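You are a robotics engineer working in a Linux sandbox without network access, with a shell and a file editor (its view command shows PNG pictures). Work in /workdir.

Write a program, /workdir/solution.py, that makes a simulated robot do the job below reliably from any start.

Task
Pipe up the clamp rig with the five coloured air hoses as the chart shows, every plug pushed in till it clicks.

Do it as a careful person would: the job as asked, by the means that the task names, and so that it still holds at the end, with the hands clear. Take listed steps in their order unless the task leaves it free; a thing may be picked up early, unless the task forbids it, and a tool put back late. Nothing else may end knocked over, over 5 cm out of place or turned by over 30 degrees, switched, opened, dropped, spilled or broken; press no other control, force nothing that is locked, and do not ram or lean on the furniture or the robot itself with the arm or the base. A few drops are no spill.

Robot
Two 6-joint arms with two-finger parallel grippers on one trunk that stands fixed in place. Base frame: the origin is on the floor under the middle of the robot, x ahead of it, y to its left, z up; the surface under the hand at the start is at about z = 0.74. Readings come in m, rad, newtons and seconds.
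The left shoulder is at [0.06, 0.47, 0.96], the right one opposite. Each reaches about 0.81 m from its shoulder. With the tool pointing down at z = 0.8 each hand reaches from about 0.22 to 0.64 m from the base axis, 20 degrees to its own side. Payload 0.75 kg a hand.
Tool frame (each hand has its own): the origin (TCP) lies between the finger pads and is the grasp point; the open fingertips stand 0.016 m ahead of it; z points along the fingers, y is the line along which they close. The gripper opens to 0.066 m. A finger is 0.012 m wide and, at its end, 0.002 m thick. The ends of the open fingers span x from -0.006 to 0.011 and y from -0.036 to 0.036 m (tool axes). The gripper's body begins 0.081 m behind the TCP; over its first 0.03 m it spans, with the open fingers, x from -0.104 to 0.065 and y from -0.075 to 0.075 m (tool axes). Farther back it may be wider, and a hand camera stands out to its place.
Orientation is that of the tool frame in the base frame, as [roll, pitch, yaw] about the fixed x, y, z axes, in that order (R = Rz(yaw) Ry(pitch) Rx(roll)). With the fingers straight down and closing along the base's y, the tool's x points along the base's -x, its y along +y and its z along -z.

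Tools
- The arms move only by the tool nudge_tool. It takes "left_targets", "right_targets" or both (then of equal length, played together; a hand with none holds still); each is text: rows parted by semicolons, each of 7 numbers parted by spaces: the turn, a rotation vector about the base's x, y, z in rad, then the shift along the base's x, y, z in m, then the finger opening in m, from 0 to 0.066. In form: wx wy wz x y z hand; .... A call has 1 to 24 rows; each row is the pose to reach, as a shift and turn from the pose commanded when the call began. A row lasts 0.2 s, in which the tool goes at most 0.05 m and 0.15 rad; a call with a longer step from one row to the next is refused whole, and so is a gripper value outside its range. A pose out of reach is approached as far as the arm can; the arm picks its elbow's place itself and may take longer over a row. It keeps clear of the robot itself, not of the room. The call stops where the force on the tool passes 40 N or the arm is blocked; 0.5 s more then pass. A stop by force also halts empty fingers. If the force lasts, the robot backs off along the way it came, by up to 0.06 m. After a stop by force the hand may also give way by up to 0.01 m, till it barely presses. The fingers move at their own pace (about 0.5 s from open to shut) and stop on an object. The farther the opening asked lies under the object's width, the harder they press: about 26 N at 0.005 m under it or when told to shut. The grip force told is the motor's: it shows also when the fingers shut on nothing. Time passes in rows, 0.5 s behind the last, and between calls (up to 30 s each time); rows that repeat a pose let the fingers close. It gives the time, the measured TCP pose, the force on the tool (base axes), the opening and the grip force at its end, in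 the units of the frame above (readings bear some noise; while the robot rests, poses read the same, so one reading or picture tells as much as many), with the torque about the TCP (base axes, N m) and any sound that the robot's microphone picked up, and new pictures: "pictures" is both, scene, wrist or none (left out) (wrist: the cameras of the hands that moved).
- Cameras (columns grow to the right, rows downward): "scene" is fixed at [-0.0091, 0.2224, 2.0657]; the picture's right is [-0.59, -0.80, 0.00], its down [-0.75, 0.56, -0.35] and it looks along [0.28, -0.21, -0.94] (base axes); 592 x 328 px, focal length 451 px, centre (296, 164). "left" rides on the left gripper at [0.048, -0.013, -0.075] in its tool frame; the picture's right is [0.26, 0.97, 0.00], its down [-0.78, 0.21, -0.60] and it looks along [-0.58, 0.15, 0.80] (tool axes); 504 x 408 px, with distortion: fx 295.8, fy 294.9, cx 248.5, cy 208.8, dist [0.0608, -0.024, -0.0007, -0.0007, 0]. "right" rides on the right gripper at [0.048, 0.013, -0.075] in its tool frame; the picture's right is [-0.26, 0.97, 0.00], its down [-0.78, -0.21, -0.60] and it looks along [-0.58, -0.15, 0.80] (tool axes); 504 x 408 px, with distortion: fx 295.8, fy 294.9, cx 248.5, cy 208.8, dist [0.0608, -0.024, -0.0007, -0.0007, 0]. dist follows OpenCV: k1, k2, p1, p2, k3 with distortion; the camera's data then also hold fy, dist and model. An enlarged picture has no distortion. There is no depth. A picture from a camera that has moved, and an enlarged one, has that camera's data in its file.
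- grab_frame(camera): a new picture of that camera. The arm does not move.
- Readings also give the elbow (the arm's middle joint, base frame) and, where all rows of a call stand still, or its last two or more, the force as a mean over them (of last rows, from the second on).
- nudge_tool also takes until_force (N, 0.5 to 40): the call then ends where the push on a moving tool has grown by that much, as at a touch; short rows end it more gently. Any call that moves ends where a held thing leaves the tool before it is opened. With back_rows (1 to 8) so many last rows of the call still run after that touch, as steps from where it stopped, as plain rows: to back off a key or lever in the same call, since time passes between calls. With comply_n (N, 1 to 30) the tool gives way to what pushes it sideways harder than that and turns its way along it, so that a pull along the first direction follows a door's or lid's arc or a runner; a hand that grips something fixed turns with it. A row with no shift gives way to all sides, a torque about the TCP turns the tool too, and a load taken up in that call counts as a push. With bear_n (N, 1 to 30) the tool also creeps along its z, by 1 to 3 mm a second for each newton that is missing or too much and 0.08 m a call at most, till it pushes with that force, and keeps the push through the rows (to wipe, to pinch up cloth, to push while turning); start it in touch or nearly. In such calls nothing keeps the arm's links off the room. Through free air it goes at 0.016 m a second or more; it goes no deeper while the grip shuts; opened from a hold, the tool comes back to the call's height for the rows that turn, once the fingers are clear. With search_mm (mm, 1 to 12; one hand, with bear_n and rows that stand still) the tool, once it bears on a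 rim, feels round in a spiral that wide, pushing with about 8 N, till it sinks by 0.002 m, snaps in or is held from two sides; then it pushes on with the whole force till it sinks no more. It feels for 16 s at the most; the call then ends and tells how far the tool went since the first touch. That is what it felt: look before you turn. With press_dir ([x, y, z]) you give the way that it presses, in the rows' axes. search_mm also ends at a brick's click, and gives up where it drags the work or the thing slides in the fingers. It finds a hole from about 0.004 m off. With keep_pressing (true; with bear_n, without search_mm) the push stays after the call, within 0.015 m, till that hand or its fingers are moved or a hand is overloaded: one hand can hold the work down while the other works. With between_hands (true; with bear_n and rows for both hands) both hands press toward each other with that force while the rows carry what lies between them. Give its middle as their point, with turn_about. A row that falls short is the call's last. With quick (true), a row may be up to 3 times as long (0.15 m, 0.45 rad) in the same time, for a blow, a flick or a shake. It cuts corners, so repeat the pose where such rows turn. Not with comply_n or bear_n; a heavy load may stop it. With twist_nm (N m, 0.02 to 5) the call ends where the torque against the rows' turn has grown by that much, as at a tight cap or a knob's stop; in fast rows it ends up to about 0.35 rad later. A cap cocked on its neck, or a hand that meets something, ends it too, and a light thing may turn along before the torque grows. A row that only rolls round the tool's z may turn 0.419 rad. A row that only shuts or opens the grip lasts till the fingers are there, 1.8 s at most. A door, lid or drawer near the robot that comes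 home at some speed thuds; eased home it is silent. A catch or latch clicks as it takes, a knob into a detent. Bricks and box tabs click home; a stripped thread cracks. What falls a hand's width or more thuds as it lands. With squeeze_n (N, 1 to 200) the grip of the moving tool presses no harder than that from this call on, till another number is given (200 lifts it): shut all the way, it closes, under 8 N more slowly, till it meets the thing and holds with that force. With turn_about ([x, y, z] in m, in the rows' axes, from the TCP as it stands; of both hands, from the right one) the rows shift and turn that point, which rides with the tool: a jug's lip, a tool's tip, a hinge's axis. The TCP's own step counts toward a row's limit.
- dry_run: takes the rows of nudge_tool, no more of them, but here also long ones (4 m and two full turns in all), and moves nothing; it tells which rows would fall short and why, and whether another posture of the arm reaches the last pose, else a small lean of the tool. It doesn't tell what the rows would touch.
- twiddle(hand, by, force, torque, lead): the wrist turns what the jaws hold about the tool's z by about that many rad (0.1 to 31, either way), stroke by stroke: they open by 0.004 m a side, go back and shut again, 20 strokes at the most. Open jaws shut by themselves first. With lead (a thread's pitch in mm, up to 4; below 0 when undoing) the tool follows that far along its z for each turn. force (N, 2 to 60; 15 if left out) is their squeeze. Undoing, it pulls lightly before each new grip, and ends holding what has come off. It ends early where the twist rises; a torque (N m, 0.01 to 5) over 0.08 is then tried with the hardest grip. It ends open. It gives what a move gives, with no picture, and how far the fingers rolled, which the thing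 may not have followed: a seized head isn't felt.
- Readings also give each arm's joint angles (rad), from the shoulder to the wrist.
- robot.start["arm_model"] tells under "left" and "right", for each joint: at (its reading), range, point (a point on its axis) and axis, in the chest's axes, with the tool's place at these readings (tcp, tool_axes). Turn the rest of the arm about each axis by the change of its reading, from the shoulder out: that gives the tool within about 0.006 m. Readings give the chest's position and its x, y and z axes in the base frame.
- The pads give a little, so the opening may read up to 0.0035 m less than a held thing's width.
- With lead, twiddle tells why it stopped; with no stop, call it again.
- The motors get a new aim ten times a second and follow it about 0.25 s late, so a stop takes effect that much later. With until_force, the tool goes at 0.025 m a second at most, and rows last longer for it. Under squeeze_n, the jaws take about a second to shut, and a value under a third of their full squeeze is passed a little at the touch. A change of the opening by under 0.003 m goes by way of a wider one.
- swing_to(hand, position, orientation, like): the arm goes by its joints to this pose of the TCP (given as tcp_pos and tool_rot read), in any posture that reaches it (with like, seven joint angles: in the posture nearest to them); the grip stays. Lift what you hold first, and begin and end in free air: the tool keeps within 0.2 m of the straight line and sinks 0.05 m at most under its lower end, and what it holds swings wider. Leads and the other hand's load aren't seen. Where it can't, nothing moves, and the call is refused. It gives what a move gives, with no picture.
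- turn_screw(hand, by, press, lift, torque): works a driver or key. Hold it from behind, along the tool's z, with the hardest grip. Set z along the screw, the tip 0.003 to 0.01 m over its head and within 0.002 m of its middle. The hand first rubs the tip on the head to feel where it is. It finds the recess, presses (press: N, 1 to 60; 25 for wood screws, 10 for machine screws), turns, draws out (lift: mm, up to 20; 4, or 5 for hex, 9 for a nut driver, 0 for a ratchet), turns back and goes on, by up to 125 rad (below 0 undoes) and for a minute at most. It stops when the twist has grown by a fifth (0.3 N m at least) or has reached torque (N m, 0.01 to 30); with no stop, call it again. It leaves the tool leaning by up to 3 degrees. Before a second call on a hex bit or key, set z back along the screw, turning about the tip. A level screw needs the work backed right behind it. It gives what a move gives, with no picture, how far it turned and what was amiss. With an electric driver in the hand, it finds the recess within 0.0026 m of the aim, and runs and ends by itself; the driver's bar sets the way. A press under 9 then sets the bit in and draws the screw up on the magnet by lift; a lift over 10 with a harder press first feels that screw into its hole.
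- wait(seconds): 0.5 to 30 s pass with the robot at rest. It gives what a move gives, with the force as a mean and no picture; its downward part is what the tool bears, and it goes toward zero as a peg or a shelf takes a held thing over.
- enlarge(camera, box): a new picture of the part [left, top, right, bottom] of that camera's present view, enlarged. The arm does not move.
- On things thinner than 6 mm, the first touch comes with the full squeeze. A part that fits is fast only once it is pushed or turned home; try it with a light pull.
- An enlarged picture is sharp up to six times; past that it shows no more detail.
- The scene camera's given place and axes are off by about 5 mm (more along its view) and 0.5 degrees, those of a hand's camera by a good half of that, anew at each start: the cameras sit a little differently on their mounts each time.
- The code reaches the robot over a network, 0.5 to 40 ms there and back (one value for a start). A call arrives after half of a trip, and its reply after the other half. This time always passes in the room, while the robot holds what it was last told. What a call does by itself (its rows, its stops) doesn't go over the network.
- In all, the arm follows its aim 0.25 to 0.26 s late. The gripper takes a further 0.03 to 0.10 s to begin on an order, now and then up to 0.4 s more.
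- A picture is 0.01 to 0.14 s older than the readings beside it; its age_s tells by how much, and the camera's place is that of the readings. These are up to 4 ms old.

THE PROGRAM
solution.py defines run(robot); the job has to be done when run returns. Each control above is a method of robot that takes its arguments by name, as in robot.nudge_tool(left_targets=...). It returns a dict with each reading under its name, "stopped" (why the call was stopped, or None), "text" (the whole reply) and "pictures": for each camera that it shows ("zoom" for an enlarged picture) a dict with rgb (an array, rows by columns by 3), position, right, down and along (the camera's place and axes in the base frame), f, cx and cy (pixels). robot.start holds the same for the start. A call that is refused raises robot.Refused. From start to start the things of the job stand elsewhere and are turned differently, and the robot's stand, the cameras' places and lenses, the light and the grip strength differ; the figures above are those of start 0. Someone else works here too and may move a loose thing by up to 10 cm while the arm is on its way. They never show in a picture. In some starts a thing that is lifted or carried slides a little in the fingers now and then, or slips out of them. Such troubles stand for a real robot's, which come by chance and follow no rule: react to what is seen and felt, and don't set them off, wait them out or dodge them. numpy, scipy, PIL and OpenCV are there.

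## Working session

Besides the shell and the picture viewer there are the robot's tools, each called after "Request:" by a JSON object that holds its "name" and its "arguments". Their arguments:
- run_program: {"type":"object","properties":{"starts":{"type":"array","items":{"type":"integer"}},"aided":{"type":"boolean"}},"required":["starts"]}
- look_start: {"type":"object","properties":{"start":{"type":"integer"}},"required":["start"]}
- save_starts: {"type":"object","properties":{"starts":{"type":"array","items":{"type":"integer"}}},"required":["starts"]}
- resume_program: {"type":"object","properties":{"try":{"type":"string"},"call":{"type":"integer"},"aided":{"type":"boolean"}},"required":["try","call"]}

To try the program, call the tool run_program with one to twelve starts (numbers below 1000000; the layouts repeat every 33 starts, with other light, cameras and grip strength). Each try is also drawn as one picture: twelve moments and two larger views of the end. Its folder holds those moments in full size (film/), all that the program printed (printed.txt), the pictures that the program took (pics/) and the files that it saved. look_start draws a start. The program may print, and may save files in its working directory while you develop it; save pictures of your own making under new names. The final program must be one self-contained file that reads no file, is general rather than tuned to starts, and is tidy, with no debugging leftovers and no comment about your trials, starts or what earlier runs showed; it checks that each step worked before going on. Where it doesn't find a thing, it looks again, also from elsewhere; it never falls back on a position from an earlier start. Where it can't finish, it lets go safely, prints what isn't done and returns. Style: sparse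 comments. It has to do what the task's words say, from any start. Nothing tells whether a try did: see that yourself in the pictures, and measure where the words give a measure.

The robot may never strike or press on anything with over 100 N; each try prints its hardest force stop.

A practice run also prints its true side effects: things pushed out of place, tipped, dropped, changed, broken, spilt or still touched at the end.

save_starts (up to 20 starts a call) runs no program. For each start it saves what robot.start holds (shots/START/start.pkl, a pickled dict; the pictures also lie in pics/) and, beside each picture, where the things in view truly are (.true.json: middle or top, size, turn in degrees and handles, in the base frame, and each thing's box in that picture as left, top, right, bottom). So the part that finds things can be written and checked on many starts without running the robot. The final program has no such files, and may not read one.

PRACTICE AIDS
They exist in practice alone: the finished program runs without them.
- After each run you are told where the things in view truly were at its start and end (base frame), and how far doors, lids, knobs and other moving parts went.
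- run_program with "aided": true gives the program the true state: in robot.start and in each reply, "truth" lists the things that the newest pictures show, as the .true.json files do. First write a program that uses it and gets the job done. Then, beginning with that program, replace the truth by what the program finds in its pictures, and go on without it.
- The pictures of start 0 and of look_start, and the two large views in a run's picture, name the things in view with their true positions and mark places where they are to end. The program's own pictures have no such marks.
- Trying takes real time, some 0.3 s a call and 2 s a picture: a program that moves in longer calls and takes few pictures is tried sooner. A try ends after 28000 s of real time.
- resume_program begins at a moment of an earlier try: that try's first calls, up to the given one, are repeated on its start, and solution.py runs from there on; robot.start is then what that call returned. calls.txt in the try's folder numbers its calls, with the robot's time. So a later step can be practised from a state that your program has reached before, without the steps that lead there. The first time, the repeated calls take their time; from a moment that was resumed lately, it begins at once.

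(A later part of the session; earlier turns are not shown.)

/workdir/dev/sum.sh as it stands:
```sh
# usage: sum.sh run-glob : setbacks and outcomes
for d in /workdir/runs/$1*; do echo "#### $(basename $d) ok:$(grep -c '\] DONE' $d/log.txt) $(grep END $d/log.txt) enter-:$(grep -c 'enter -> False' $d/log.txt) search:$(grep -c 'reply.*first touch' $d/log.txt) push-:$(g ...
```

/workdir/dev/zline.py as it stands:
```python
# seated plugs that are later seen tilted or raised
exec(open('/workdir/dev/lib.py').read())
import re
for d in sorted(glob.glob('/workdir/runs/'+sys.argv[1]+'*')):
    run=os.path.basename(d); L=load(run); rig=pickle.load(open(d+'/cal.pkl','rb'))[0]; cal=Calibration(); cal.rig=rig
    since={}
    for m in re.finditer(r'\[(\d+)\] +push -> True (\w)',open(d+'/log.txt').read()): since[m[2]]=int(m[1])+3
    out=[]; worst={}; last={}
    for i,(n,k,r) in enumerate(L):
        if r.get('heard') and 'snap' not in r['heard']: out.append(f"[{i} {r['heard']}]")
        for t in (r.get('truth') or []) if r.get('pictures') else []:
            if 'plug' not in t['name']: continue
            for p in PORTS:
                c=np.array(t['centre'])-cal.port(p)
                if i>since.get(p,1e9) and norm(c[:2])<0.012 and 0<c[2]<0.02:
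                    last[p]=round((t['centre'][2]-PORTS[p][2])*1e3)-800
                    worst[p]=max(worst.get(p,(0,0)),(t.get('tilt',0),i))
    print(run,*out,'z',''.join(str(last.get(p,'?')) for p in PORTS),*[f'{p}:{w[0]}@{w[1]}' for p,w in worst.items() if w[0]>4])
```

```bash
cd /workdir && sh dev/sum.sh 026 170 | head -150; python3 dev/zline.py 026 | head -60
```

```text
#### 026_start1 ok:5 [519] END 813.4 enter-:1 search:0 push-:0
#### 026_start10 ok:4 [842] END 1569.3 enter-:1 search:0 push-:0
10 [67] red hose: the hanging red plug wasn't found
[272] FAILED red 597.4 [[0.281, -0.201, 0.754], [0.306, -0.181, 0.754]]
[728] red hose: the plug in the right hand has to be laid down better
4 [776] red hose: the hanging red plug wasn't found
[841] ENOUGH
#### 026_start12 ok:14 [1143] END 2318.1 enter-:2 search:0 push-:0
[560] white hose: it has come out of port 4
2 [604] white hose: no loose white plug was found
[671] white hose:  row 5 (right hand): the force on the tool passed its limit at 40 N (the readings are from after the stop); the commanded pose is now the measured one
[674] white hose:  row 4 (right hand): the force on the tool passed its limit at 40 N (the readings are from after the stop); the commanded pose is now the measured one
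[677] white hose:  row 3 (right hand): the force on the tool passed its limit at 40 N (the readings are from after the stop); the commanded pose is now the measured one
[736] white hose:  row 4 (right hand): the force on the tool passed its limit at 40 N (the readings are from after the stop); the commanded pose is now the measured one
[789] white hose: the plug in the right hand has to be laid down better
[861] white hose: it has come out of port 4
2 [884] white hose: no white plug can be gripped
[951] white hose: the white plug is no longer where it was
2 [1001] white hose: no loose white plug was found
[1104] white hose:  row 2 (right hand): the force on the tool passed its limit at 40 N (the readings are from after the stop); the commanded pose is now the measured one
[1142] white hose: no white plug can be gripped
[1142] ENOUGH
#### 026_start2 ok:5 [597] END 1019.7 enter-:0 search:0 push-:0
[61] red hose: the plug in the right hand is not held
[109] red hose: the hanging red plug wasn't found
[368] green hose:  row 1 (left hand): the force on the tool passed its limit at 40 N (the readings are from after the stop); the commanded pose is now the measured one
#### 026_start4 ok:5 [502] END 835.2 enter-:0 search:0 push-:0
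#### 026_start6 ok:8 [984] END 2114.2 enter-:4 search:0 push-:0
[459] white hose: the plug in the right hand is not held
[462] white hose:  row 1 (right hand): the held thing left the tool; the commanded pose is now the measured one
2 [571] white hose: the plug in the right hand is not held
3 [637] white hose: no white plug can be gripped
[747] white hose: the white plug is no longer where it was
[776] white hose: no white plug can be gripped
[822] white hose: no loose white plug was found
[823] FAILED white 1675.2 [[0.421, -0.128, 0.763], [0.468, -0.18, 0.801]]
[853] white hose: no white plug can be gripped
[899] white hose: no loose white plug was found
3 [923] white hose: no white plug can be gripped
[983] ENOUGH
#### 026_start7 ok:5 [538] END 937.2 enter-:0 search:0 push-:0
[464] white hose: no loose white plug was found
#### 026_start9 ok:5 [694] END 1050.8 enter-:11 search:0 push-:0
026_start1 [737 pop] z ??0000?0?0
026_start10 z ??00001110
026_start12 [737 pop] z 0000020002 D:5@668 4:6@1101
026_start2 z 1000001110
026_start4 z 0000000000
026_start6 z 100001001? 4:5@745
026_start7 [451 thud] z 1000000110
026_start9 z 1000011100
```

```bash
cd /workdir && cat src/g_job.py
```

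```text
# ---------------------------------------------------------------- the job

INSIDE = -0.005
SEATED = 0.009


class Stroke:
    """The way down into a socket. Each joint keeps its direction along it, so that its lag repeats and can be learnt."""

    def __init__(self, arm, port, socket, lean):
        self.arm, self.port, self.socket, self.lean = arm, port, socket, lean
        self.way = np.where(self.at(0.0) < self.at(0.02) - 1e-4, -1, 1)
        self.lag = arm.sag + self.way * arm.band
        self.runs = 0

    def at(self, height):
        return self.arm.reach(*upright_pose(self.arm.held, self.socket + height * UP, self.lean))

    @property
    def height(self):
        return self.arm.tip[2] - self.socket[2]

    @property
    def miss(self):
        return norm((self.arm.tip - self.socket)[:2])

    def run_up(self, height):
        """Draws back a little and comes down to this height in one motion."""
        arm, top = self.arm, self.at(height + 0.014)
        slack = self.way * np.maximum(2 * arm.band + 0.005 - np.abs(top - self.at(height)), 0)
        rows = [top - slack] * 2 + [self.at(height + 0.014 * k) - slack * k * k for k in (0.7, 0.45, 0.25, 0.1, 0.03, 0.0)]
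        arm.station.play({arm: [q + self.lag for q in rows]})
        self.runs += 1
        self.lag += (arm.command - arm.read() - self.lag) / min(self.runs, 2.5)
        arm.sag = self.lag - self.way * arm.band

    def step(self, down, force):
        """One small step, with the joints set to bear this force straight from below; tells whether the plug followed."""
        arm, height = self.arm, self.height
        J = jacobian(arm.hand, arm.read() + arm.error[:6])
        lift = J[2] + np.cross(J[3:].T, arm.tip - arm.pose()[0])[:, 2]
        lag = self.lag - 2 * (down < 0) * self.way * arm.band
        arm.station.play({arm: [self.at(height - down) + lag - force * lift / JOINT_STIFFNESS]})
        arm.check_grip()
        return (height - self.height) / down > 0.35

    def enter(self):
        """Leads the tip into the socket's mouth, starting over if it strays on the way; tells whether it is in."""
        for bound in (0.0017, 0.0017, 0.002, np.inf):
            for k in range(5):
                self.run_up(0.003)
                if self.miss < 0.0007 + 0.0002 * k:
                    break
            force = 0.0
            while self.miss < bound or self.height < -0.002:
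                if force > 7 or self.height <= INSIDE:
                    return self.height <= INSIDE
                force += 0 if self.step(0.002, force) else 2

    def push(self):
        """Presses harder wherever the plug stands still, till it clicks or begins to tip over in the fingers."""
        station, force = self.arm.station, 4.0
        while not station.clicked and force < 26 and self.height > -0.021 and self.miss < 0.006:
            force += 0 if self.step(0.0025, force) else 3
        if station.clicked:
            self.step(0.002, 6)
        return station.clicked

    def pull(self):
        """A light pull; tells whether the plug came out."""
        force = 0.0
        while force < 11 and self.height < 0.004:
            force += 0 if self.step(-0.003, -force) else 3
        return self.height > -0.002

    def withdraw(self):
        self.arm.move(self.arm.pose()[0] + (0.028 - self.height) * UP, step=0.008)


class Job:
    def __init__(self, robot):
        self.station = Station(robot)
        self.cal, self.arms = self.station.cal, self.station.arms
        self.room = Room(self.station)
        self.overview = []
        self.setbacks = 0
        self.tried = []
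        self.entered = None
        self.ports = []

    @property
    def takers(self):
        """The arms that are fit for a port that the present hose still needs."""
        return {arm for port in self.ports if port not in self.room.seated for arm in self.room.hands_for(port)}

    def other(self, arm):
        return next(a for a in self.arms.values() if a is not arm)

    def park(self, arm):
        q = arm.solve(*park_pose(arm.hand))
        if np.abs(q - arm.read()).max() > 0.08:
            self.room.travel({arm: q}, WIDE)

    # Looking for loose plugs

    def look_from(self, arm, target, eyes, up, pitch=0.2, span=None):
        """A picture of `target` from the first of these places that the camera can reach, enlarged if farther than `span`."""
        for eye in eyes:
            q = arm.solve(*arm.aimed(eye, target, up, pitch), 0.1)
            if q is None or q[4] < 0.2:
                continue
            balls = body(arm, q, WIDE)
            other = self.other(arm)
            if self.room.gap(balls) > 0.02 and not self.room.brush(balls) and ball_gap(balls, body(other, other.read())) > 0.035:
                try:
                    self.room.travel({arm: q}, WIDE)
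                except NoWay:
                    continue
                return arm.look(target, norm(eye - target) / span if span else 1)
        return None

    def look_down(self, arm, target, height, slope=0.0, span=None):
        outward = unit((target - shoulder(arm.hand)) * [1, 1, 0])
        aside = np.cross(UP, outward) * slope
        eyes = [target + (height + h) * (UP + aside + k * outward) for h in (0, 0.06, 0.12, 0.18) for k in (0.1, -0.2, -0.5, -0.8)]
        return self.look_from(arm, target, eyes, -outward, span=span)

    def read_chart(self):
        for hand, back, aside in itertools.product(reversed(HANDS), (0.2, 0.15), (0.0, 0.1, -0.1)):
            arm, chart = self.arms[hand], self.room.chart
            target = self.cal.to_world([0.21, 0.08, 0.07]) if chart is None else chart.at([0.15, 0.16])[0]
            self.park(self.other(arm))
            view = self.look_from(arm, target, [self.cal.to_world([-back, aside - 0.02 * MIRROR[hand], z]) for z in (0.29, 0.33)], -UP, 0.36)
            found = view and Chart.find(view, self.cal.rig)
            if found:
                self.room.chart = found
                pairs = found.read(view)
                if pairs:
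                    return pairs
        raise Halt("the chart couldn't be read")

    def survey(self):
        """Pictures of the table; after a setback also of the rig and round it, from new places."""
        self.overview = []
        shift = 0.03 * min(self.setbacks, 1) * heading(2.4 * self.setbacks)
        for hand, ys in (("left", (0.45, 0.2)), ("right", (-0.45, -0.25, -0.03))):
            arm = self.arms[hand]
            targets = [np.array([0.36 if abs(y) > 0.1 else 0.29, y, TABLE]) + shift for y in ys]
            if self.setbacks:
                targets += [self.cal.to_world([x, 0.04 - y * MIRROR[hand], -0.052]) + shift for x, y in ((-0.08, 0.06), (0.06, 0.18))]
            self.overview += [self.look_down(arm, target, 0.3) for target in targets]
            self.park(arm)
        self.overview = [view for view in self.overview if view]

    def inspect(self):
        """Looks over the rig with the free hands, and strikes off the ports that have come open again."""
        self.station.popped = False
        for arm in [arm for arm in self.arms.values() if not arm.held]:
            for x, slope in ((-0.08, -0.2), (-0.02, 0.2)):
                view = self.look_down(arm, self.cal.to_world([x, 0.04 - 0.07 * MIRROR[arm.hand], 0]), 0.27, slope)
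                for name in [name for name in self.room.seated if view and is_open(view, self.cal.port(name))]:
                    print(f"{self.room.seated.pop(name)} hose: it has come out of port {name}")
            self.park(arm)

    def loose(self, plugs):
        anchor = self.room.anchor
        return [p for p in plugs if all(norm(p.centre - self.cal.port(name) - SEATED * UP) > 0.02 for name in self.room.seated)
                and (anchor is None or norm(p.centre - anchor) < HOSE_LENGTH + 0.04)]

    def locate(self, colour):
        """The loose plugs of one hose, each seen from two near places."""
        low, high = [0.1, -0.8, TABLE + 0.002], [0.8, 0.8, TABLE + (0.12 if self.setbacks or self.room.anchor is not None else 0.02)]
        leads = distinct(self.loose(plug for view in self.overview for plug in find_plugs([view], colour, low, high)), 0.06)
        leads.sort(key=lambda lead: 0.15 * sum(norm(lead.centre - centre) < 0.04 for _, centre, _ in self.tried) - lead.score
                   + 0.15 * (self.room.gap((np.r_[lead.centre[:2], TABLE + 0.01][None], 0)) < 0))
        for lead in leads[:5]:
            for arm in sorted(self.arms.values(), key=lambda a: norm(shoulder(a.hand) - lead.centre)):
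                views = [self.look_down(arm, lead.centre, 0.2, slope, 0.23) for slope in (-0.25, 0.25)]
                views = [view for view in views if view]
                if views:
                    break
            low, high = (lead.centre - 0.15) * [1, 1, 0] + (TABLE - 0.012) * UP, lead.centre + [0.15, 0.15, 0.08]
            plugs = self.loose(find_plugs(views, colour, low, high))
            plugs = [polish(views, colour, plug) for plug in plugs if plug.score > max(0.35, 0.65 * plugs[0].score)]
            if plugs:
                return plugs[:2]
            self.park(arm)
        raise Halt(f"no loose {colour} plug was found")

    # Gripping

    def refind(self, view, colour, plug):
        found = improve([view], colour, plug, 0.003, 0.1)
        if found.score < 0.5:
            near = find_plugs([view], colour, plug.centre - 0.035, plug.centre + 0.035, plug.axis)
            near = [p for p in near if p.axis @ plug.axis > 0.8 and norm(p.centre - plug.centre) < 0.03]
            found = max([found] + near, key=lambda p: p.score - 5 * norm(p.centre - plug.centre))
        if found.score < (0.3 if colour == "white" else 0.4):
            raise Halt(f"the {colour} plug is no longer where it was")
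        return polish([view], colour, found)

    def take(self, arm, colour, plug, side, slant, neighbour=None):
        """Grips a plug, looking twice on the way in."""
        opening, shift = 0.028, np.zeros(3)
        if neighbour is not None:
            y = grasp_pose(plug, side, slant)[1][:, 1]
            apart = (neighbour.centre - plug.centre) @ y
            if abs(apart) < 0.034 and norm(neighbour.centre - plug.centre) < 0.05:
                opening = 0.024
                shift = y * np.sign(apart) * min(0, max(abs(apart) / 2, 0.0085) - 0.013)
        depth = self.room.grip_depth(arm, plug, side, slant)
        p, R = grasp_pose(plug, side, slant, depth)
        self.room.travel({arm: arm.reach(p + shift - 0.07 * R[:, 2], R)}, opening)
        plug = self.refind(arm.look(), colour, plug)
        for _ in range(3):
            p, R = grasp_pose(plug, side, slant, depth)
            arm.move(p + shift - 0.03 * R[:, 2], R, step=0.012)
            before, plug = plug, self.refind(arm.look(plug.at(-0.008), 2), colour, plug)
            if norm(plug.centre - before.centre) < 0.007:
                break
        p = grasp_pose(plug, side, slant, depth)[0] + shift
        for back in (0, 0.025):
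            if back:
                arm.move(p - back * R[:, 2], R, step=0.008)
            arm.move(p - 0.007 * R[:, 2], R, step=0.006)
            if arm.close_in(p, R) < 0.003:
                break
        held = plug.within(*arm.pose())
        arm.stay(0.0, 4)
        arm.held = Plug(held.centre * [1, 0, 1], held.axis * [1, 0, 1])
        arm.check_grip()

    def gauge_held(self, arm, colour):
        """Measures how the plug sits between the fingers; returns how far its tip has moved there."""
        arm.check_grip()
        view = arm.look(arm.held.placed(*arm.pose()).at(-0.004), 2.2)
        plug = find_held(view, colour, arm.held)
        if plug.score < 0.33:
            raise BadGrip(arm, "isn't seen")
        before, arm.held = arm.held, plug
        return norm(arm.held.at(TIP) - before.at(TIP))

    def fetch(self, colour, ports):
        """Picks up a loose plug; any grip will do where the right one isn't possible."""
        if not self.overview:
            self.survey()
        plugs = self.locate(colour)
        good, options = {arm: self.room.slants(arm, ports) for arm in self.arms.values()}, []
        wanted = self.takers if len(ports) == 1 else good
        for arm, plug in itertools.product(self.arms.values(), plugs):
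            base = norm(shoulder(arm.hand) - plug.centre) - plug.score
            base += 4 * (arm not in wanted)
            for cost, side, slant in self.room.grasps(arm, plug, (44, 50, 56, 63, 80, 95, 115)):
                repeats = sum(0.5 + 1.5 * (a is arm and s @ side > 0.9) for a, c, s in self.tried if norm(c - plug.centre) < 0.02)
                options.append((base + cost + repeats + 2 * (round(np.degrees(slant)) not in good[arm]), arm, plug, side, slant))
        if not options:
            self.tried += [(None, plug.centre, UP) for plug in plugs]
            raise Halt(f"no {colour} plug can be gripped")
        _, arm, plug, side, slant = min(options, key=lambda option: option[0])
        self.tried.append((arm, plug.centre, side))
        self.park(self.other(arm))
        self.take(arm, colour, plug, side, slant, next((p for p in plugs if p is not plug), None))
        p, R = arm.pose()
        arm.move(p + 0.03 * UP, R, step=0.008)
        self.gauge_held(arm, colour)
        if slant > 1.2:
            raise BadGrip(arm, "has to be laid down better")
        self.room.travel({arm: self.room.lifted(arm, arm.read(), 0.05 if len(ports) == 1 else TABLE + 0.33 - p[2])})

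    def hand_over(self, holder, colour, ports):
        """One hand dangles the hose, and the other grips the plug that hangs from it."""
        taker, s = self.other(holder), MIRROR[holder.hand]
        outward = heading(np.radians((0, -30, 25)[self.setbacks % 3]) * s)
        guess = np.array([0.33, -0.15 * s, 0.905])
        self.park(taker)
        self.room.travel({holder: holder.reach(guess - 0.085 * outward + 0.235 * UP, frame(-UP - 0.15 * outward, -outward))}, floor=1.06)
        self.station.act("wait", seconds=4)
        self.gauge_held(holder, colour)
        views = []
        for bearings in ((150, 140, 160), (108, 118, 128)):
            eyes = [guess + d * heading(np.radians(b) * s) + h * UP for h in (0.06, 0.03) for d in (0.23, 0.27) for b in bearings]
            views.append(self.look_from(taker, guess, eyes, -UP, 0.12))
        views = [view for view in views if view]
        plugs = find_plugs(views, colour, guess - [0.13, 0.13, 0.12], guess + [0.13, 0.13, 0.15], -UP) if views else []
        plugs = [plug for plug in plugs if plug.axis[2] < -0.4 and plug.score > 0.25]
        if not plugs:
            raise Halt(f"the hanging {colour} plug wasn't found")
        plug = polish(views, colour, plugs[0])
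        hose, options = trace_hose(views, colour, plug), []
        for cost, side, slant in self.room.grasps(taker, plug, self.room.slants(taker, ports)):
            front = ahead(hose[-4:], *grasp_pose(plug, side, slant))[0].min()
            if front > -0.02 - 0.003 * self.setbacks:
                options.append((cost + 0.5 * angle_between(side, heading(np.radians(120) * s)) + 80 * max(0, 0.008 - front), side, slant))
        if not options:
            raise Halt(f"the hanging {colour} plug can't be gripped")
        _, side, slant = min(options, key=lambda option: option[0])
        self.take(taker, colour, plug, side, slant)
        # Drawing back brings the hose in front of the gripper.
        p, R = taker.pose()
        for back in (0.15, 0.11, 0.07):
            path = taker.line(p + back * unit(side * [1, 1, 0]) + 0.07 * UP, R)
            if path and all(self.room.gap(body(taker, q)) > 0.01 and ball_gap(body(taker, q), body(holder, holder.read())) > 0.01 for q in path):
                taker.follow(path)
                break
        self.gauge_held(taker, colour)

    # Plugging in

    def share(self, ports):
        """Which holding hand takes which port, and how it leans there; the right hand comes first."""
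        hands = {port: self.room.hands_for(port) for port in ports}
        holders = [arm for arm in reversed(self.arms.values()) if arm.held]
        able = [arm for arm in holders if any(arm in hands[port] for port in ports)] or holders
        leans = {(arm, port): arm in hands[port] and self.room.leans(arm, arm.held, self.cal.port(port)) for arm in able for port in ports}
        plans = []
        for order in itertools.permutations(ports, len(able)):
            pairs = list(zip(able, order))
            if all(leans[pair] for pair in pairs):
                crossed = len(order) > 1 and PORTS[order[0]][1] > PORTS[order[1]][1]
                cost = sum(leans[pair][0][0] for pair in pairs) + 2 * crossed - 40 * PORTS[order[0]][0] * (len(able) < len(holders))
                plans.append((cost, [(*pair, leans[pair][0][1]) for pair in pairs]))
        if not plans:
            stuck = [arm for arm in able if not any(leans[arm, port] for port in ports)]
            raise BadGrip((stuck or able)[-1], "can't be brought to its port")
        plan = min(plans, key=lambda plan: plan[0])[1]
        # A hand that has no port within easy reach only bears its end for the time being.
        return plan + [(arm, next(p for p in ports if p != plan[0][1]), -2.5 * MIRROR[arm.hand]) for arm in holders if arm not in able]

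    def waiting_place(self, arm, port, lean, partner):
        """Joint angles at which the second hand holds its plug near its port, clear of the first hand's work."""
        first, first_port, first_lean = partner
        socket = self.cal.port(first_port)
        p, R = upright_pose(first.held, socket, first_lean)
        busy = [body(first, q, 0.03) for q in (first.solve(p + d, R) for d in (-0.012 * UP, 0.05 * UP, -0.08 * R[:, 2])) if q is not None]
        options = []
        for away, bearing, height in itertools.product((0, 0.03, 0.06, 0.09, 0.12, 0.15), (-0.6, 0, 0.6), (0.06, 0.11)):
            tip = self.cal.port(port) + away * heading(lean + bearing) + height * UP
            q = arm.solve(*upright_pose(arm.held, tip, lean))
            if q is not None and q[4] > 0.2:
                balls = body(arm, q)
                apart = min(ball_gap(balls, b) for b in busy)
                if apart > 0.025 and self.room.gap(balls) > 0.015 and norm(tip - socket) < HOSE_LENGTH - 0.07:
                    options.append((norm(tip - socket) * 5 + 30 * max(0, 0.05 - apart) + self.room.brush(balls), q))
        if not options:
            raise Halt("the hands are in each other's way")
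        return min(options, key=lambda option: option[0])[1]

    def insert(self, colour, ports):
        plan = self.share(ports)
        arm, port, lean = plan[0]
        socket = self.cal.port(port)
        goals = {arm: arm.reach(*upright_pose(arm.held, socket + 0.05 * UP, lean))}
        if len(plan) > 1:
            goals[plan[1][0]] = self.waiting_place(*plan[1], plan[0])
        self.room.travel(goals)
        self.station.clicked = False
        for back, aside in ((-0.2, 0), (-1.2, 0), (0.8, 0), (-0.4, 1), (-0.4, -1)):
            stroke = self.line_up(arm, colour, port, socket, lean)
            socket, stroke.socket = stroke.socket, stroke.socket + rot_z(lean) @ [back, aside, 0] / 1000
            if stroke.enter():
                self.entered = stroke
                return
            stroke.withdraw()
        raise Halt(f"the {colour} plug didn't go into port {port}")

    def line_up(self, arm, colour, port, socket, lean):
        """Brings the tip to just over the socket, as this hand sees both."""
        for _ in range(3):
            arm.move(*upright_pose(arm.held, socket + 0.024 * UP, lean), step=0.008)
            if self.gauge_held(arm, colour) < 0.002:
                break
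        stroke = Stroke(arm, port, socket, lean)
        for height in (0.01, 0.008, 0.006):
            stroke.run_up(height)
            seen = gauge_socket(arm.look(stroke.socket, 3.5), stroke.socket)
            if seen is not None:
                stroke.socket, off = seen, norm(seen - stroke.socket)
                if off < 0.002:
                    break
        if stroke.socket is socket:
            self.room.blind.append((socket, lean))
            stroke.withdraw()
            raise Halt(f"port {port} is hidden")
        return stroke

    def seat(self, colour):
        """Pushes the entered plug home. One that was let go without a click is gripped anew where it stands."""
        stroke = self.entered
        arm, port = stroke.arm, stroke.port
        again = not arm.held and not self.station.clicked
        if again:
            self.entered = None
            lean = min(self.room.leans(arm, nominal_hold(), stroke.socket), default=(0, stroke.lean))[1]
            self.take(arm, colour, Plug(stroke.socket + 0.012 * UP, -UP), heading(lean), SLANT)
            self.gauge_held(arm, colour)
            self.entered = stroke = Stroke(arm, port, np.r_[arm.tip[:2], stroke.socket[2]], lean)
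        deep = again and stroke.height < SEATED - TIP + 0.002
        if not (stroke.push() if arm.held else self.station.clicked):
            self.gauge_held(arm, colour)
            if stroke.height > INSIDE + 0.002 or arm.held.placed(*arm.pose()).axis[2] > -0.9:
                self.entered = None
                stroke.withdraw()
                raise Halt(f"the {colour} plug missed port {port}")
            if not again:
                raise BadGrip(arm, f"didn't click into port {port}")
            if stroke.pull():
                self.entered = None
                raise Halt(f"the {colour} plug didn't click into port {port}")
            if not deep:
                raise BadGrip(arm, f"is stuck in port {port}")
        self.entered = None
        self.room.seated[port] = colour
        self.let_go(arm)
        self.park(arm)

    # Going on after setbacks

    def let_go(self, arm):
        arm.follow([arm.read()])
        arm.held = None
        arm.stay(RELEASE)
        p, R = arm.pose()
        for way in (-0.08 * R[:, 2], -0.04 * R[:, 2] + 0.04 * UP, 0.05 * UP):
            path = arm.line(p + way, R, 0.012)
            if path:
                arm.follow(path)
                break

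    def put_down(self, arm):
        """Lets go, over the table unless something else bears the hose; returns where."""
        if arm.width > 0.003 and not self.other(arm).held and not self.entered:
            places = self.room.lying_places(arm)[:3]
            if self.room.anchor is not None:
                places[:0] = self.room.standing_places(arm, self.takers)[:3]
            for q in places:
                with contextlib.suppress(NoWay):
                    self.room.travel({arm: q})
                    break
        spot = arm.pose()[0]
        self.let_go(arm)
        return spot

    def pass_on(self, arm):
        """Sets the last plug of a hose down for the other hand."""
        spot = self.put_down(arm)
        self.park(arm)
        view = self.look_down(self.other(arm), spot, 0.27)
        self.overview = [view] if view else []

    def recover(self, trouble):
        holders = [arm for arm in self.arms.values() if arm.held]
        bad = [arm for arm in holders if not HOLD_RANGE[0] < arm.width < HOLD_RANGE[1]]
        if isinstance(trouble, BadGrip):
            bad = [arm for arm in holders if arm in bad or arm is trouble.arm]
        elif self.entered:
            bad = [arm for arm in holders if arm in bad or arm is self.entered.arm]
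        elif self.setbacks % 3 == 0:
            bad = bad or holders[:1]
        for arm in bad:
            self.put_down(arm)
        for arm in self.arms.values():
            if not arm.held and not (self.entered and arm is self.entered.arm):
                if arm.opening < WIDE and arm not in bad:
                    self.let_go(arm)
                self.park(arm)
        if self.station.popped and not self.entered:
            self.inspect()
        if not any(arm.held for arm in self.arms.values()):
            self.overview = []

    def step(self, colour, todo):
        holders = [arm for arm in self.arms.values() if arm.held]
        if self.entered:
            self.seat(colour)
        elif len(holders) == len(todo) == 1 and holders[0] not in self.takers:
            self.pass_on(holders[0])
        elif len(holders) == len(todo):
            self.insert(colour, todo)
        elif holders:
            self.hand_over(holders[0], colour, todo)
        else:
            self.fetch(colour, todo)

    def pipe(self, colour, ports):
        """Plugs in both ends of one hose."""
        self.room.hose, self.room.blind, self.ports, self.setbacks, self.tried, trouble = colour, [], ports, 0, [], None
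        for _ in range(40):
            try:
                if trouble:
                    self.recover(trouble)
                    trouble = None
                todo = [port for port in ports if port not in self.room.seated]
                if not todo:
                    return
                self.step(colour, todo)
            except Halt as halt:
                print(f"{colour} hose: {halt}")
                self.setbacks, trouble = self.setbacks + 1, halt
                if self.setbacks == 10:
                    break
        self.clear_hands()

    def clear_hands(self):
        for arm in self.arms.values():
            for release in (self.put_down, self.let_go):
                if arm.held:
                    with contextlib.suppress(Halt):
                        release(arm)
        self.entered, self.overview = None, []
        for arm in self.arms.values():
            with contextlib.suppress(Halt):
                self.park(arm)


def run(robot):
    job = Job(robot)
    try:
        calibrate(job.station)
        chart = job.read_chart()
    except Halt as halt:
        print(f"Not done: no hose is plugged in, as {halt}.")
        return
    # From left to right, so that the finished hoses stay out of the way.
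    colours = sorted(chart, key=lambda colour: -min(PORTS[port][1] for port in chart[colour]))
    for _ in range(3):
        for colour in colours:
            job.pipe(colour, chart[colour])
        with contextlib.suppress(Halt):
            job.inspect()
        job.clear_hands()
        if len(job.room.seated) == len(PORTS):
            print("All five hoses have clicked in at both ends.")
            return
    for colour in colours:
        for port in set(chart[colour]) - set(job.room.seated):
            print(f"Not done: the {colour} hose isn't in port {port}.")
```

```bash
cd /workdir && cat src/e_plan.py src/f_survey.py
```

```text
# ---------------------------------------------------------------- planning

# The rig's parts in its own frame (mm, from corner to corner).
RIG_PARTS = np.array([[(-37, -118, -40), (18, 119, 0)], [(-139, 46, -40), (-94, 144, 0)], [(-139, -99, -40), (-94, 0, 0)],
                      [(-36, 156, -40), (18, 204, 10)], [(-158, -143, -52), (41, 214, -40)], [(18, -100, -40), (43, 100, -2)],
                      [(-129, -143, -40), (-105, 190, -8)], [(18, 165, -52), (110, 195, 0)]]) / 1000
PLATFORM = np.array([[(-0.5, -0.6, 0.0), (0.18, 0.6, 0.825)]])
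HOSE_LENGTH = 0.33
GRIP_AT = -0.0105
RELEASE = 0.025
SLANT = np.radians(50)
DOWN = np.diag([-1.0, 1.0, -1.0])


def park_pose(hand):
    return np.array([0.30, -0.40 * MIRROR[hand], 1.06]), DOWN


def lattice(xs, ys, zs):
    return np.array(list(itertools.product(xs, ys, zs)), float) / 1000


HAND_BODY = np.vstack([lattice((-30, 0, 30), range(-75, 76, 25), (-81, -110)), lattice((48, 65), (-22, 0, 22), (-68, -95)),
                       lattice((-97, -65), (-25, 0, 25), (-98,)), lattice((-104, -70), (-25, 25), (-118, -150)),
                       lattice((-35, 35), (-40, 40), (-150, -200))])


def finger_points(opening):
    return np.array([(x, side * y, 0.016 - back) for back in (0, 0.012, 0.026, 0.042, 0.06, 0.08) for side in (-1, 1)
                     for x in (-0.0021 - 0.33 * min(back, 0.06), 0.0079 + 0.22 * min(back, 0.06))
                     for y in (opening / 2, opening / 2 + 0.002 + 0.42 * min(back, 0.06))])


def body(arm, q, opening=None):
    """Balls that cover an arm from the elbow on: middles and radii."""
    elbow, wrist, p, R = chain(arm.hand, q + arm.error[:6])
    local = np.vstack([finger_points(max(arm.opening, 0.015) if opening is None else opening), HAND_BODY])
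    forearm = np.linspace(elbow, wrist, 7)
    return (np.vstack([p + (local + arm.error[12:]) @ R.T, forearm]),
            np.r_[np.clip(0.08 * (0.016 - local[:, 2]), 0, 0.006), np.full(len(forearm), 0.04)])


def box_gap(points, boxes):
    over = np.maximum(boxes[:, 0] - points[:, None], points[:, None] - boxes[:, 1])
    return (np.linalg.norm(np.maximum(over, 0), axis=-1) + np.minimum(over.max(-1), 0)).min(1)


def ball_gap(a, b):
    return float((cdist(a[0], b[0]) - a[1][:, None] - b[1]).min())


def grasp_pose(plug, side, slant, depth=0.011):
    """The tool pose for gripping a plug from this side, the fingers slanting toward its tip."""
    side = unit(side - plug.axis * (side @ plug.axis))
    R = frame(plug.axis * np.cos(slant) - side * np.sin(slant), plug.axis)
    return plug.at(GRIP_AT) - R @ [0.003, 0, depth], R


def upright_pose(held, tip, lean):
    """The tool pose that stands a held plug tip down at this point, the hand leaning toward the bearing `lean`."""
    R = frame(-UP, -heading(lean)) @ frame(held.axis, UP).T
    return tip - R @ held.at(TIP), R


def nominal_hold(slant=SLANT):
    axis = np.array([np.sin(slant), 0, np.cos(slant)])
    return Plug([0.003, 0, 0.010] - GRIP_AT * axis, axis)


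def ahead(points, p, R):
    """How far these points are in front of a hand that holds a plug upright, and how far above the plug."""
    local = (points - p) @ R - [0.003, 0, 0.008]
    return local @ [-np.cos(SLANT), 0, np.sin(SLANT)], local @ [-np.sin(SLANT), 0, -np.cos(SLANT)]


def awkward(hand, q):
    """A cost for postures near a straight wrist, a straight elbow or a joint's end."""
    ends = np.minimum(q - Q_LOW, Q_HIGH - q).min()
    return 8 * max(0, 0.4 - q[4]) + 3 * max(0, 0.6 - q[2]) + 5 * max(0, 0.25 - ends)


def arch(a, b):
    """Points along a hose whose plugs stand at these two places."""
    s = np.linspace(0, np.pi, 15)[:, None]
    return a + (b - a) * (1 - np.cos(s)) / 2 + UP * (0.036 + (HOSE_LENGTH - 0.5 * norm(b - a)) / 2 * np.sin(s))


class Room:
    """What the arms have to keep clear of, and the ways round it."""

    def __init__(self, station):
        self.station, self.cal = station, station.cal
        self.seated = {}
        self.chart = None
        self.hose = None
        self.blind = []

    @property
    def anchor(self):
        """Where the hose being worked on leaves the rig, if one end of it is in."""
        ports = [name for name, colour in self.seated.items() if colour == self.hose]
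        return self.cal.port(ports[0]) + 0.04 * UP if len(ports) == 1 else None

    def gap(self, balls):
        """The least distance to anything hard."""
        points, radii = balls
        gaps = np.minimum(points[:, 2] - TABLE, box_gap(points, PLATFORM))
        if self.cal.rig is not None:
            local = (points - self.cal.to_world(np.zeros(3))) @ rot_z(self.cal.rig[2])
            plugs = [[PORTS[name] - [0.007, 0.007, 0], PORTS[name] + [0.007, 0.007, 0.06]] for name in self.seated]
            gaps = np.minimum(gaps, box_gap(local, np.array([*RIG_PARTS, *plugs])))
        if self.chart is not None:
            gaps = np.minimum(gaps, self.chart.gap(points))
        return float((gaps - radii).min())

    def brush(self, balls):
        """A cost for coming near the hoses that are plugged in at both ends."""
        arches = [arch(self.cal.port(a), self.cal.port(b)) for a, b in itertools.combinations(self.seated, 2)
                  if self.seated[a] == self.seated[b]]
        if not arches:
            return 0.0
        return float(np.maximum(0.03 - (cdist(balls[0], np.vstack(arches)) - balls[1][:, None]).min(0), 0).sum()) * 30

    def leans(self, arm, held, socket):
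        """The bearings toward which this hand can lean to put a plug in a socket, with their costs, best first."""
        options = []
        home = np.arctan2(*(shoulder(arm.hand) - socket)[1::-1])
        for lean in home + np.radians(np.arange(-80, 81, 5)):
            poses = [upright_pose(held, socket + height * UP, lean) for height in (-0.014, 0.05)]
            qs = [arm.solve(*pose) for pose in poses]
            if any(q is None or q[4] < 0.2 for q in qs):
                continue
            balls = body(arm, qs[0], RELEASE)
            gap = self.gap(balls)
            if gap > 0:
                sight = np.linspace(socket, arm.sight(qs[0]).eye, 8)[1:] + 0.008 * UP
                hidden = any(cdist(sight[:, :2], self.cal.port(name)[None, :2]).min() < 0.018 for name in self.seated)
                hidden += sum(norm(place - socket) < 0.02 and abs(bearing - lean) < 0.4 for place, bearing in self.blind)
                cost = (max(awkward(arm.hand, q) for q in qs) + self.brush(balls) + 150 * max(0, 0.008 - gap) + 3 * hidden
                        + 0.3 * abs(lean - home))
                options.append((cost, lean))
        return sorted(options)

    def hands_for(self, port):
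        """The arms that can plug this port about as well as any."""
        leans = {arm: self.leans(arm, nominal_hold(), self.cal.port(port)) for arm in self.station.arms.values()}
        costs = {arm: options[0][0] for arm, options in leans.items() if options}
        return [arm for arm in costs if costs[arm] < min(costs.values()) + 1.5]

    def slants(self, arm, ports):
        """The slants of grip with which this hand gets to its port about as well as with any."""
        socket = self.cal.port(min(ports, key=lambda name: MIRROR[arm.hand] * PORTS[name][1]))
        counts = {s: len(self.leans(arm, nominal_hold(np.radians(s)), socket)) for s in (44, 50, 56, 63)}
        return [s for s in counts if counts[s] >= min(10, 0.6 * max(counts.values())) or not counts[50]]

    def grasps(self, arm, plug, slants, opening=0.026):
        """The ways in which this hand can grip a plug: (cost, side, slant), best first."""
        plug = Plug(np.maximum(plug.centre, [-1, -1, TABLE + BODY_R]), plug.axis)
        others = [body(other, other.read()) for other in self.station.arms.values() if other is not arm]
        across = frame(plug.axis, UP if abs(plug.axis[2]) < 0.9 else heading(0))
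        options = []
        for roll, slant in itertools.product(np.radians(np.arange(0, 360, 10)), np.radians(slants)):
            side = across @ heading(roll)
            p, R = grasp_pose(plug, side, slant)
            qs = [arm.solve(p - back * R[:, 2], R) for back in (0, 0.07)]
            if any(q is None or q[4] < 0.2 for q in qs) or R[2, 2] > 0.1:
                continue
            balls = [body(arm, q, opening) for q in qs]
            gap = min(self.gap((b[0][8:], b[1][8:])) for b in balls)
            apart = min(ball_gap(b, other) for b in balls for other in others)
            if gap > 0 and self.gap(balls[0]) > -0.003 and apart > 0.02:
                cost = (max(awkward(arm.hand, q) for q in qs) + self.brush(balls[0]) + 100 * max(0, 0.006 - gap)
                        + 3 * abs(slant - SLANT) + 2 * (across[2, 0] - side[2]) * across[2, 0] + 20 * max(0, 0.05 - apart))
                options.append((cost, side, slant))
        return sorted(options, key=lambda option: option[0])

    def grip_depth(self, arm, plug, side, slant):
        """How near to the tool point the plug can be taken without the fingertips touching anything."""
        for depth in (0.006, 0.0085):
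            q = arm.solve(*grasp_pose(plug, side, slant, depth))
            if q is not None and self.gap(body(arm, q, 0.028)) > 0.006:
                return depth
        return 0.011

    def standing_places(self, arm, takers):
        """Joint angles for standing the held plug on its tip, under the arch of its hose, where one of these arms can grip it."""
        options = []
        for span, bearing in itertools.product((0.14, 0.17, 0.2, 0.23), np.radians(range(75, 286, 15))):
            spot = (self.anchor + span * heading(bearing)) * [1, 1, 0] + (TABLE + 0.02) * UP
            mine = self.gap((spot[None] + 0.018 * UP, 0)) > 0.03 and self.leans(arm, arm.held, spot)
            theirs = mine and [lean for taker in takers for lean in self.leans(taker, nominal_hold(), spot)]
            if theirs:
                cost = mine[0][0] + min(theirs)[0] + 15 * abs(span - 0.16) + self.brush((arch(self.anchor - 0.04 * UP, spot), np.zeros(15)))
                options.append((cost, arm.reach(*upright_pose(arm.held, spot - 0.014 * UP, mine[0][1]))))
        return [q for _, q in sorted(options, key=lambda option: option[0])]

    def lying_places(self, arm):
        """Joint angles for laying the held plug on the table where it is easy to grip, best first."""
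        slant = np.clip(np.arctan2(arm.held.axis[0], arm.held.axis[2]), SLANT, np.pi - SLANT)
        options = []
        for x, y, bearing in itertools.product((0.29, 0.33, 0.4), np.arange(-0.4, 0.41, 0.05), np.radians(range(60, 301, 30))):
            plug = Plug([x, y, TABLE + 0.025], heading(bearing))
            qs = [arm.solve(*grasp_pose(plug, UP, s)) for s in (slant, SLANT)]
            tail = plug.centre - (np.array([0.45, -0.3 * MIRROR[arm.hand], TABLE]) if self.anchor is None else self.anchor)
            if all(q is not None and q[4] > 0.2 for q in qs) and 0.1 < norm(tail) < HOSE_LENGTH - 0.08:
                balls = [body(arm, q, 0.028) for q in qs]
                if min(self.gap(b) for b in balls) > 0.01 and self.gap((plug.centre[None], 0)) > 0.024:
                    cost = sum(awkward(arm.hand, q) + self.brush(b) for q, b in zip(qs, balls))
                    options.append((cost + angle_between(tail, plug.axis), qs[0]))
        return [q for _, q in sorted(options, key=lambda option: option[0])]

    def lifted(self, arm, q, height):
        """The same tool pose higher up, drawn in toward the shoulder as far as need be."""
        p, R = arm.pose_at(q)
        inward = unit((shoulder(arm.hand) - p) * [1, 1, 0])
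        for k in range(8):
            high = arm.solve(p + height * UP + 0.02 * k * inward, R)
            if high is not None and high[4] > 0.2:
                return high
        return q

    def travel(self, goals, opening=None, floor=0.0):
        """Takes one or both arms to these joint angles by the best of a few ways; `floor` is the least tool height."""
        arms = self.station.arms.values()
        starts = {arm: arm.read() for arm in arms}
        ends = {**starts, **goals}
        width = {arm: max(arm.opening, opening or 0.015) if arm in goals else None for arm in arms}

        def measure(qs):
            balls = {arm: body(arm, qs[arm], width[arm]) for arm in arms}
            tied = [arm.pose_at(qs[arm]) for arm in arms if arm.held]
            slack = hook = 1.0
            if len(tied) == 2:
                slack = HOSE_LENGTH - 0.04 - norm(tied[0][0] - tied[1][0])
                # A hose that leads up and back from a hand gets caught on the top of its gripper.
                hook = min(0.08 + np.subtract(*ahead(far[0], *near)) for near, far in (tied, tied[::-1]))
            elif tied and self.anchor is not None:
                slack = HOSE_LENGTH - 0.04 - norm(tied[0][0] - self.anchor)
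            return (np.array([min(self.gap(balls[arm]) for arm in goals) - 0.015, ball_gap(*balls.values()) - 0.03, slack, hook,
                              min(arm.pose_at(qs[arm])[0][2] for arm in goals) - floor]),
                    sum(self.brush(balls[arm]) for arm in goals))

        def through(stops):
            stops, way = [starts] + [{**starts, **stop} for stop in stops if stop] + [ends], []
            for a, b in zip(stops, stops[1:]):
                count = int(max(np.abs((b[arm] - a[arm]) * [1.6, 1.6, 1.6, 1, 1, 0.8]).max() for arm in goals) / 0.11) + 1
                way += [{arm: a[arm] + (b[arm] - a[arm]) * (k + 1) / count for arm in arms} for k in range(count)]
            return way

        def detour(arm, share):
            q = starts[arm] + (ends[arm] - starts[arm]) * np.clip(share + rng.normal(0, 0.15), 0, 1)
            p, R = arm.pose_at(q)
            moved = arm.solve(p + rng.normal([0, -0.02 * MIRROR[arm.hand], 0.03], 0.04), R)
            return q if moved is None or moved[4] < 0.2 else moved

        least = np.minimum(np.minimum(measure(starts)[0], measure(ends)[0]) - 0.003, 0)
        rng = np.random.default_rng(0)
        parked = [None] if any(arm.held for arm in goals) else [None, {a: a.solve(*park_pose(a.hand)) for a in goals}]
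        ways = [through([up and {a: self.lifted(a, starts[a], up) for a in goals}, middle,
                         down and {a: self.lifted(a, goals[a], down) for a in goals}])
                for up, down, middle in itertools.product((0, 0.08, 0.18), (0, 0.08, 0.18), parked)]
        best, best_cost = None, np.inf
        for _ in range(6):
            for way in sorted(ways, key=len):
                cost = 0.15 * len(way)
                for qs in way[1::3] + way[2::3] + way[::3]:
                    if cost >= best_cost:
                        break
                    margins, brush = measure(qs)
                    cost += brush if np.all(margins >= least) else np.inf
                if cost < best_cost:
                    best, best_cost = way, cost
            if best:
                break
            ways = [through([{a: detour(a, share) for a in goals} for share in shares]) for shares in [(0.5,), (0.3, 0.7)] * 40]
        else:
            raise NoWay("there is no free way for the arm")
        self.station.follow({arm: [qs[arm] for qs in best] for arm in goals}, {arm: opening for arm in goals})


# ---------------------------------------------------------------- first look round

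def white_balance(views):
    pixels = np.concatenate([v.rgb[::6, ::6].reshape(-1, 3) for v in views])
    level = pixels.mean(1)
    plain = pixels[(level > np.percentile(level, 45)) & (np.ptp(pixels, axis=1) < 0.35 * level)]
    return (150 / np.median(plain, axis=0)).astype(np.float32)


def calibrate(station):
    """Finds the rig, and from pictures of its sockets the errors of both arms and cameras."""
    cal = station.cal
    for arm in station.arms.values():
        arm.move(arm.pose()[0] * [1, 1, 0] + [0, 0, 1.06], opening=WIDE, step=0.04)
        arm.follow(joint_line(arm.read(), arm.solve(*park_pose(arm.hand))))
        arm.rebase()
    for hand, arm in station.arms.items():
        side, views = -MIRROR[hand], []
        for guess in ([cal.to_world([-0.05, 0.03, 0])] if cal.rig is not None else []) + [
                np.array([x, y, PORT_Z]) for x in (0.46, 0.38, 0.54) for y in (-0.03, 0.08, -0.14)]:
            q = arm.solve(*arm.aimed(guess + [-0.14, 0.06 * side, 0.30], guess, -UP, 0.42))
            if q is None:
                continue
            arm.follow(joint_line(arm.read(), q))
            views.append(arm.look())
            station.gain[hand] = station.gain[hand] * white_balance(views[-1:])
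            views[-1].rgb *= white_balance(views[-1:])
            match = match_rig(views[-1])
            if match:
                break
        else:
            raise Halt("the rig wasn't found")
        if cal.rig is None:
            cal.rig = match[0]
        cal.marks.append((views[-1], SOCKETS[match[1]], match[2], 1.0, False))
        cal.fit()
        middle = cal.to_world([-0.05, 0.03, 0])
        for bearing, height, away, roll in ((190, 0.20, 0.13, -1.0), (150, 0.17, 0.19, -0.5), (100, 0.17, 0.19, 0.0),
                                            (120, 0.20, 0.13, 0.9), (170, 0.20, 0.15, 1.1)):
            eye = middle + away * heading(np.radians(bearing) * side) + height * UP
            q = arm.solve(*arm.aimed(eye, middle, turn(unit(middle - eye) * roll * side) @ -UP, 0.3), 0.1)
            if q is not None and q[4] > 0.2:
                arm.follow(joint_line(arm.read(), q))
                views.append(arm.look())
                match = match_rig(views[-1])
                if match:
                    cal.marks.append((views[-1], SOCKETS[match[1]], match[2], 1.0, False))
                else:
                    note_sockets(views[-1], 0.012)
                cal.fit()
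        cal.marks = [m for m in cal.marks if m[0].hand != hand]
        for view in views:
            note_sockets(view)
        note_fingertips(views)
        cal.fit()
        arm.follow(joint_line(arm.read(), arm.solve(*park_pose(hand))))



class Chart:
    """The chart on its easel. Places on it are given in m from its top left corner, rightward and downward."""

    SIZE, LEAN, FOOT = np.array([0.42, 0.297]), np.radians(28.3), TABLE + 0.004
    PANELS = [((16, 56, 296, 276), 0.0), ((25, 85, 62, 142), 0.7), ((90, 85, 275, 142), 0.7),
              ((69, 202, 147, 249), 0.7), ((182, 202, 260, 249), 0.7)]
    CIRCLES = [0.182, 0.105] - SOCKETS[:, [1, 0]] * [0.77, 1.05]

    def __init__(self, pose):
        self.pose = pose

    @classmethod
    def spots(cls, poses, places):
        up = cls.SIZE[1] - places[:, 1]
        flat = up * np.sin(cls.LEAN) + 1j * (cls.SIZE[0] / 2 - places[:, 0])
        flat = (poses[:, 0] + 1j * poses[:, 1])[:, None] + np.exp(1j * poses[:, 2:]) * flat
        return np.stack([flat.real, flat.imag, 0 * flat.real + cls.FOOT + up * np.cos(cls.LEAN)], -1)

    @classmethod
    def likeness(cls, view, poses, step):
        """How well the picture's light and shade fit the chart at each of these poses."""
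        places = np.array(list(itertools.product(np.arange(6, 340, step), np.arange(44, 290, step))), float)
        shade = np.ones(len(places))
        for (u0, v0, u1, v1), level in cls.PANELS:
            shade[np.all((places > (u0, v0)) & (places < (u1, v1)), axis=1)] = level
        keep = (places[:, 0] < 304) | (places[:, 1] > 262)
        places, shade = places[keep] / 1000, shade[keep]
        grey = cv2.medianBlur(np.clip(view.rgb.max(2), 0, 255).astype(np.uint8), 3).astype(np.float32)
        scores = []
        for part in np.array_split(poses, len(poses) // 2000 + 1):
            pixels = view.project(cls.spots(part, places))
            seen = sample(grey, pixels)
            w = view.inside(pixels) & (seen > 70)
            count = w.sum(1, keepdims=True) + 1e-6
            a, b = (w * (x - (w * x).sum(1, keepdims=True) / count) for x in (seen, shade))
            scores.append((unit(a) * unit(b)).sum(1) * np.minimum(w.mean(1) / 0.7, 1))
        return np.concatenate(scores)

    @classmethod
    def find(cls, view, rig):
        poses = rig + np.array(list(itertools.product(np.arange(0, 0.3, 0.012), np.arange(-0.25, 0.3, 0.012), np.arange(-0.48, 0.5, 0.12))))
        rng, spread = np.random.default_rng(0), np.array([0.008, 0.008, 0.06])
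        for k in range(6):
            scores = cls.likeness(view, poses, 7 if k else 19)
            best = poses[np.argsort(-scores)[:12]]
            poses = np.vstack([best, np.repeat(best, 15, axis=0) + rng.normal(size=(180, 3)) * spread * 0.65 ** k])
        return cls(best[0]) if scores.max() > 0.6 else None

    def at(self, places):
        return self.spots(self.pose[None], np.reshape(places, (-1, 2)))[0]

    def gap(self, points):
        local = (points - [*self.pose[:2], self.FOOT]) @ rot_z(self.pose[2]) @ rot_y(self.LEAN)
        return box_gap(local, np.array([[(-0.012, -self.SIZE[0] / 2, -0.05), (0.2, self.SIZE[0] / 2, self.SIZE[1])]]))

    def read(self, view):
        """The two ports that each colour's line joins; None if the picture leaves any doubt."""
        ring = np.array([r * heading(a)[:2] for a in np.linspace(0, 2 * np.pi, 60) for r in (0.0155, 0.018)])
        pixels = view.project(self.at(self.CIRCLES[:, None] + ring)).reshape(10, -1, 2, 2)
        rgb = sample(view.rgb, pixels)
        paper = np.median(rgb, axis=(1, 2))
        if not view.inside(pixels).all() or np.any(np.percentile(rgb.max(-1), 10, axis=(1, 2)) < 0.4 * paper.max()):
            return None
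        tones = tone(rgb * 215 / np.median(paper, axis=0))
        colours = [colour for colour in PAINT if colour != "white"]
        met = np.array([paint(tones, colour).min(2).max(1) for colour in colours])
        names = np.where(met.max(0) > 0.4, np.array(colours)[met.argmax(0)], "white")
        pairs = {colour: [port for port, name in zip(PORTS, names) if name == colour] for colour in PAINT}
        return pairs if all(len(ports) == 2 for ports in pairs.values()) else None
```

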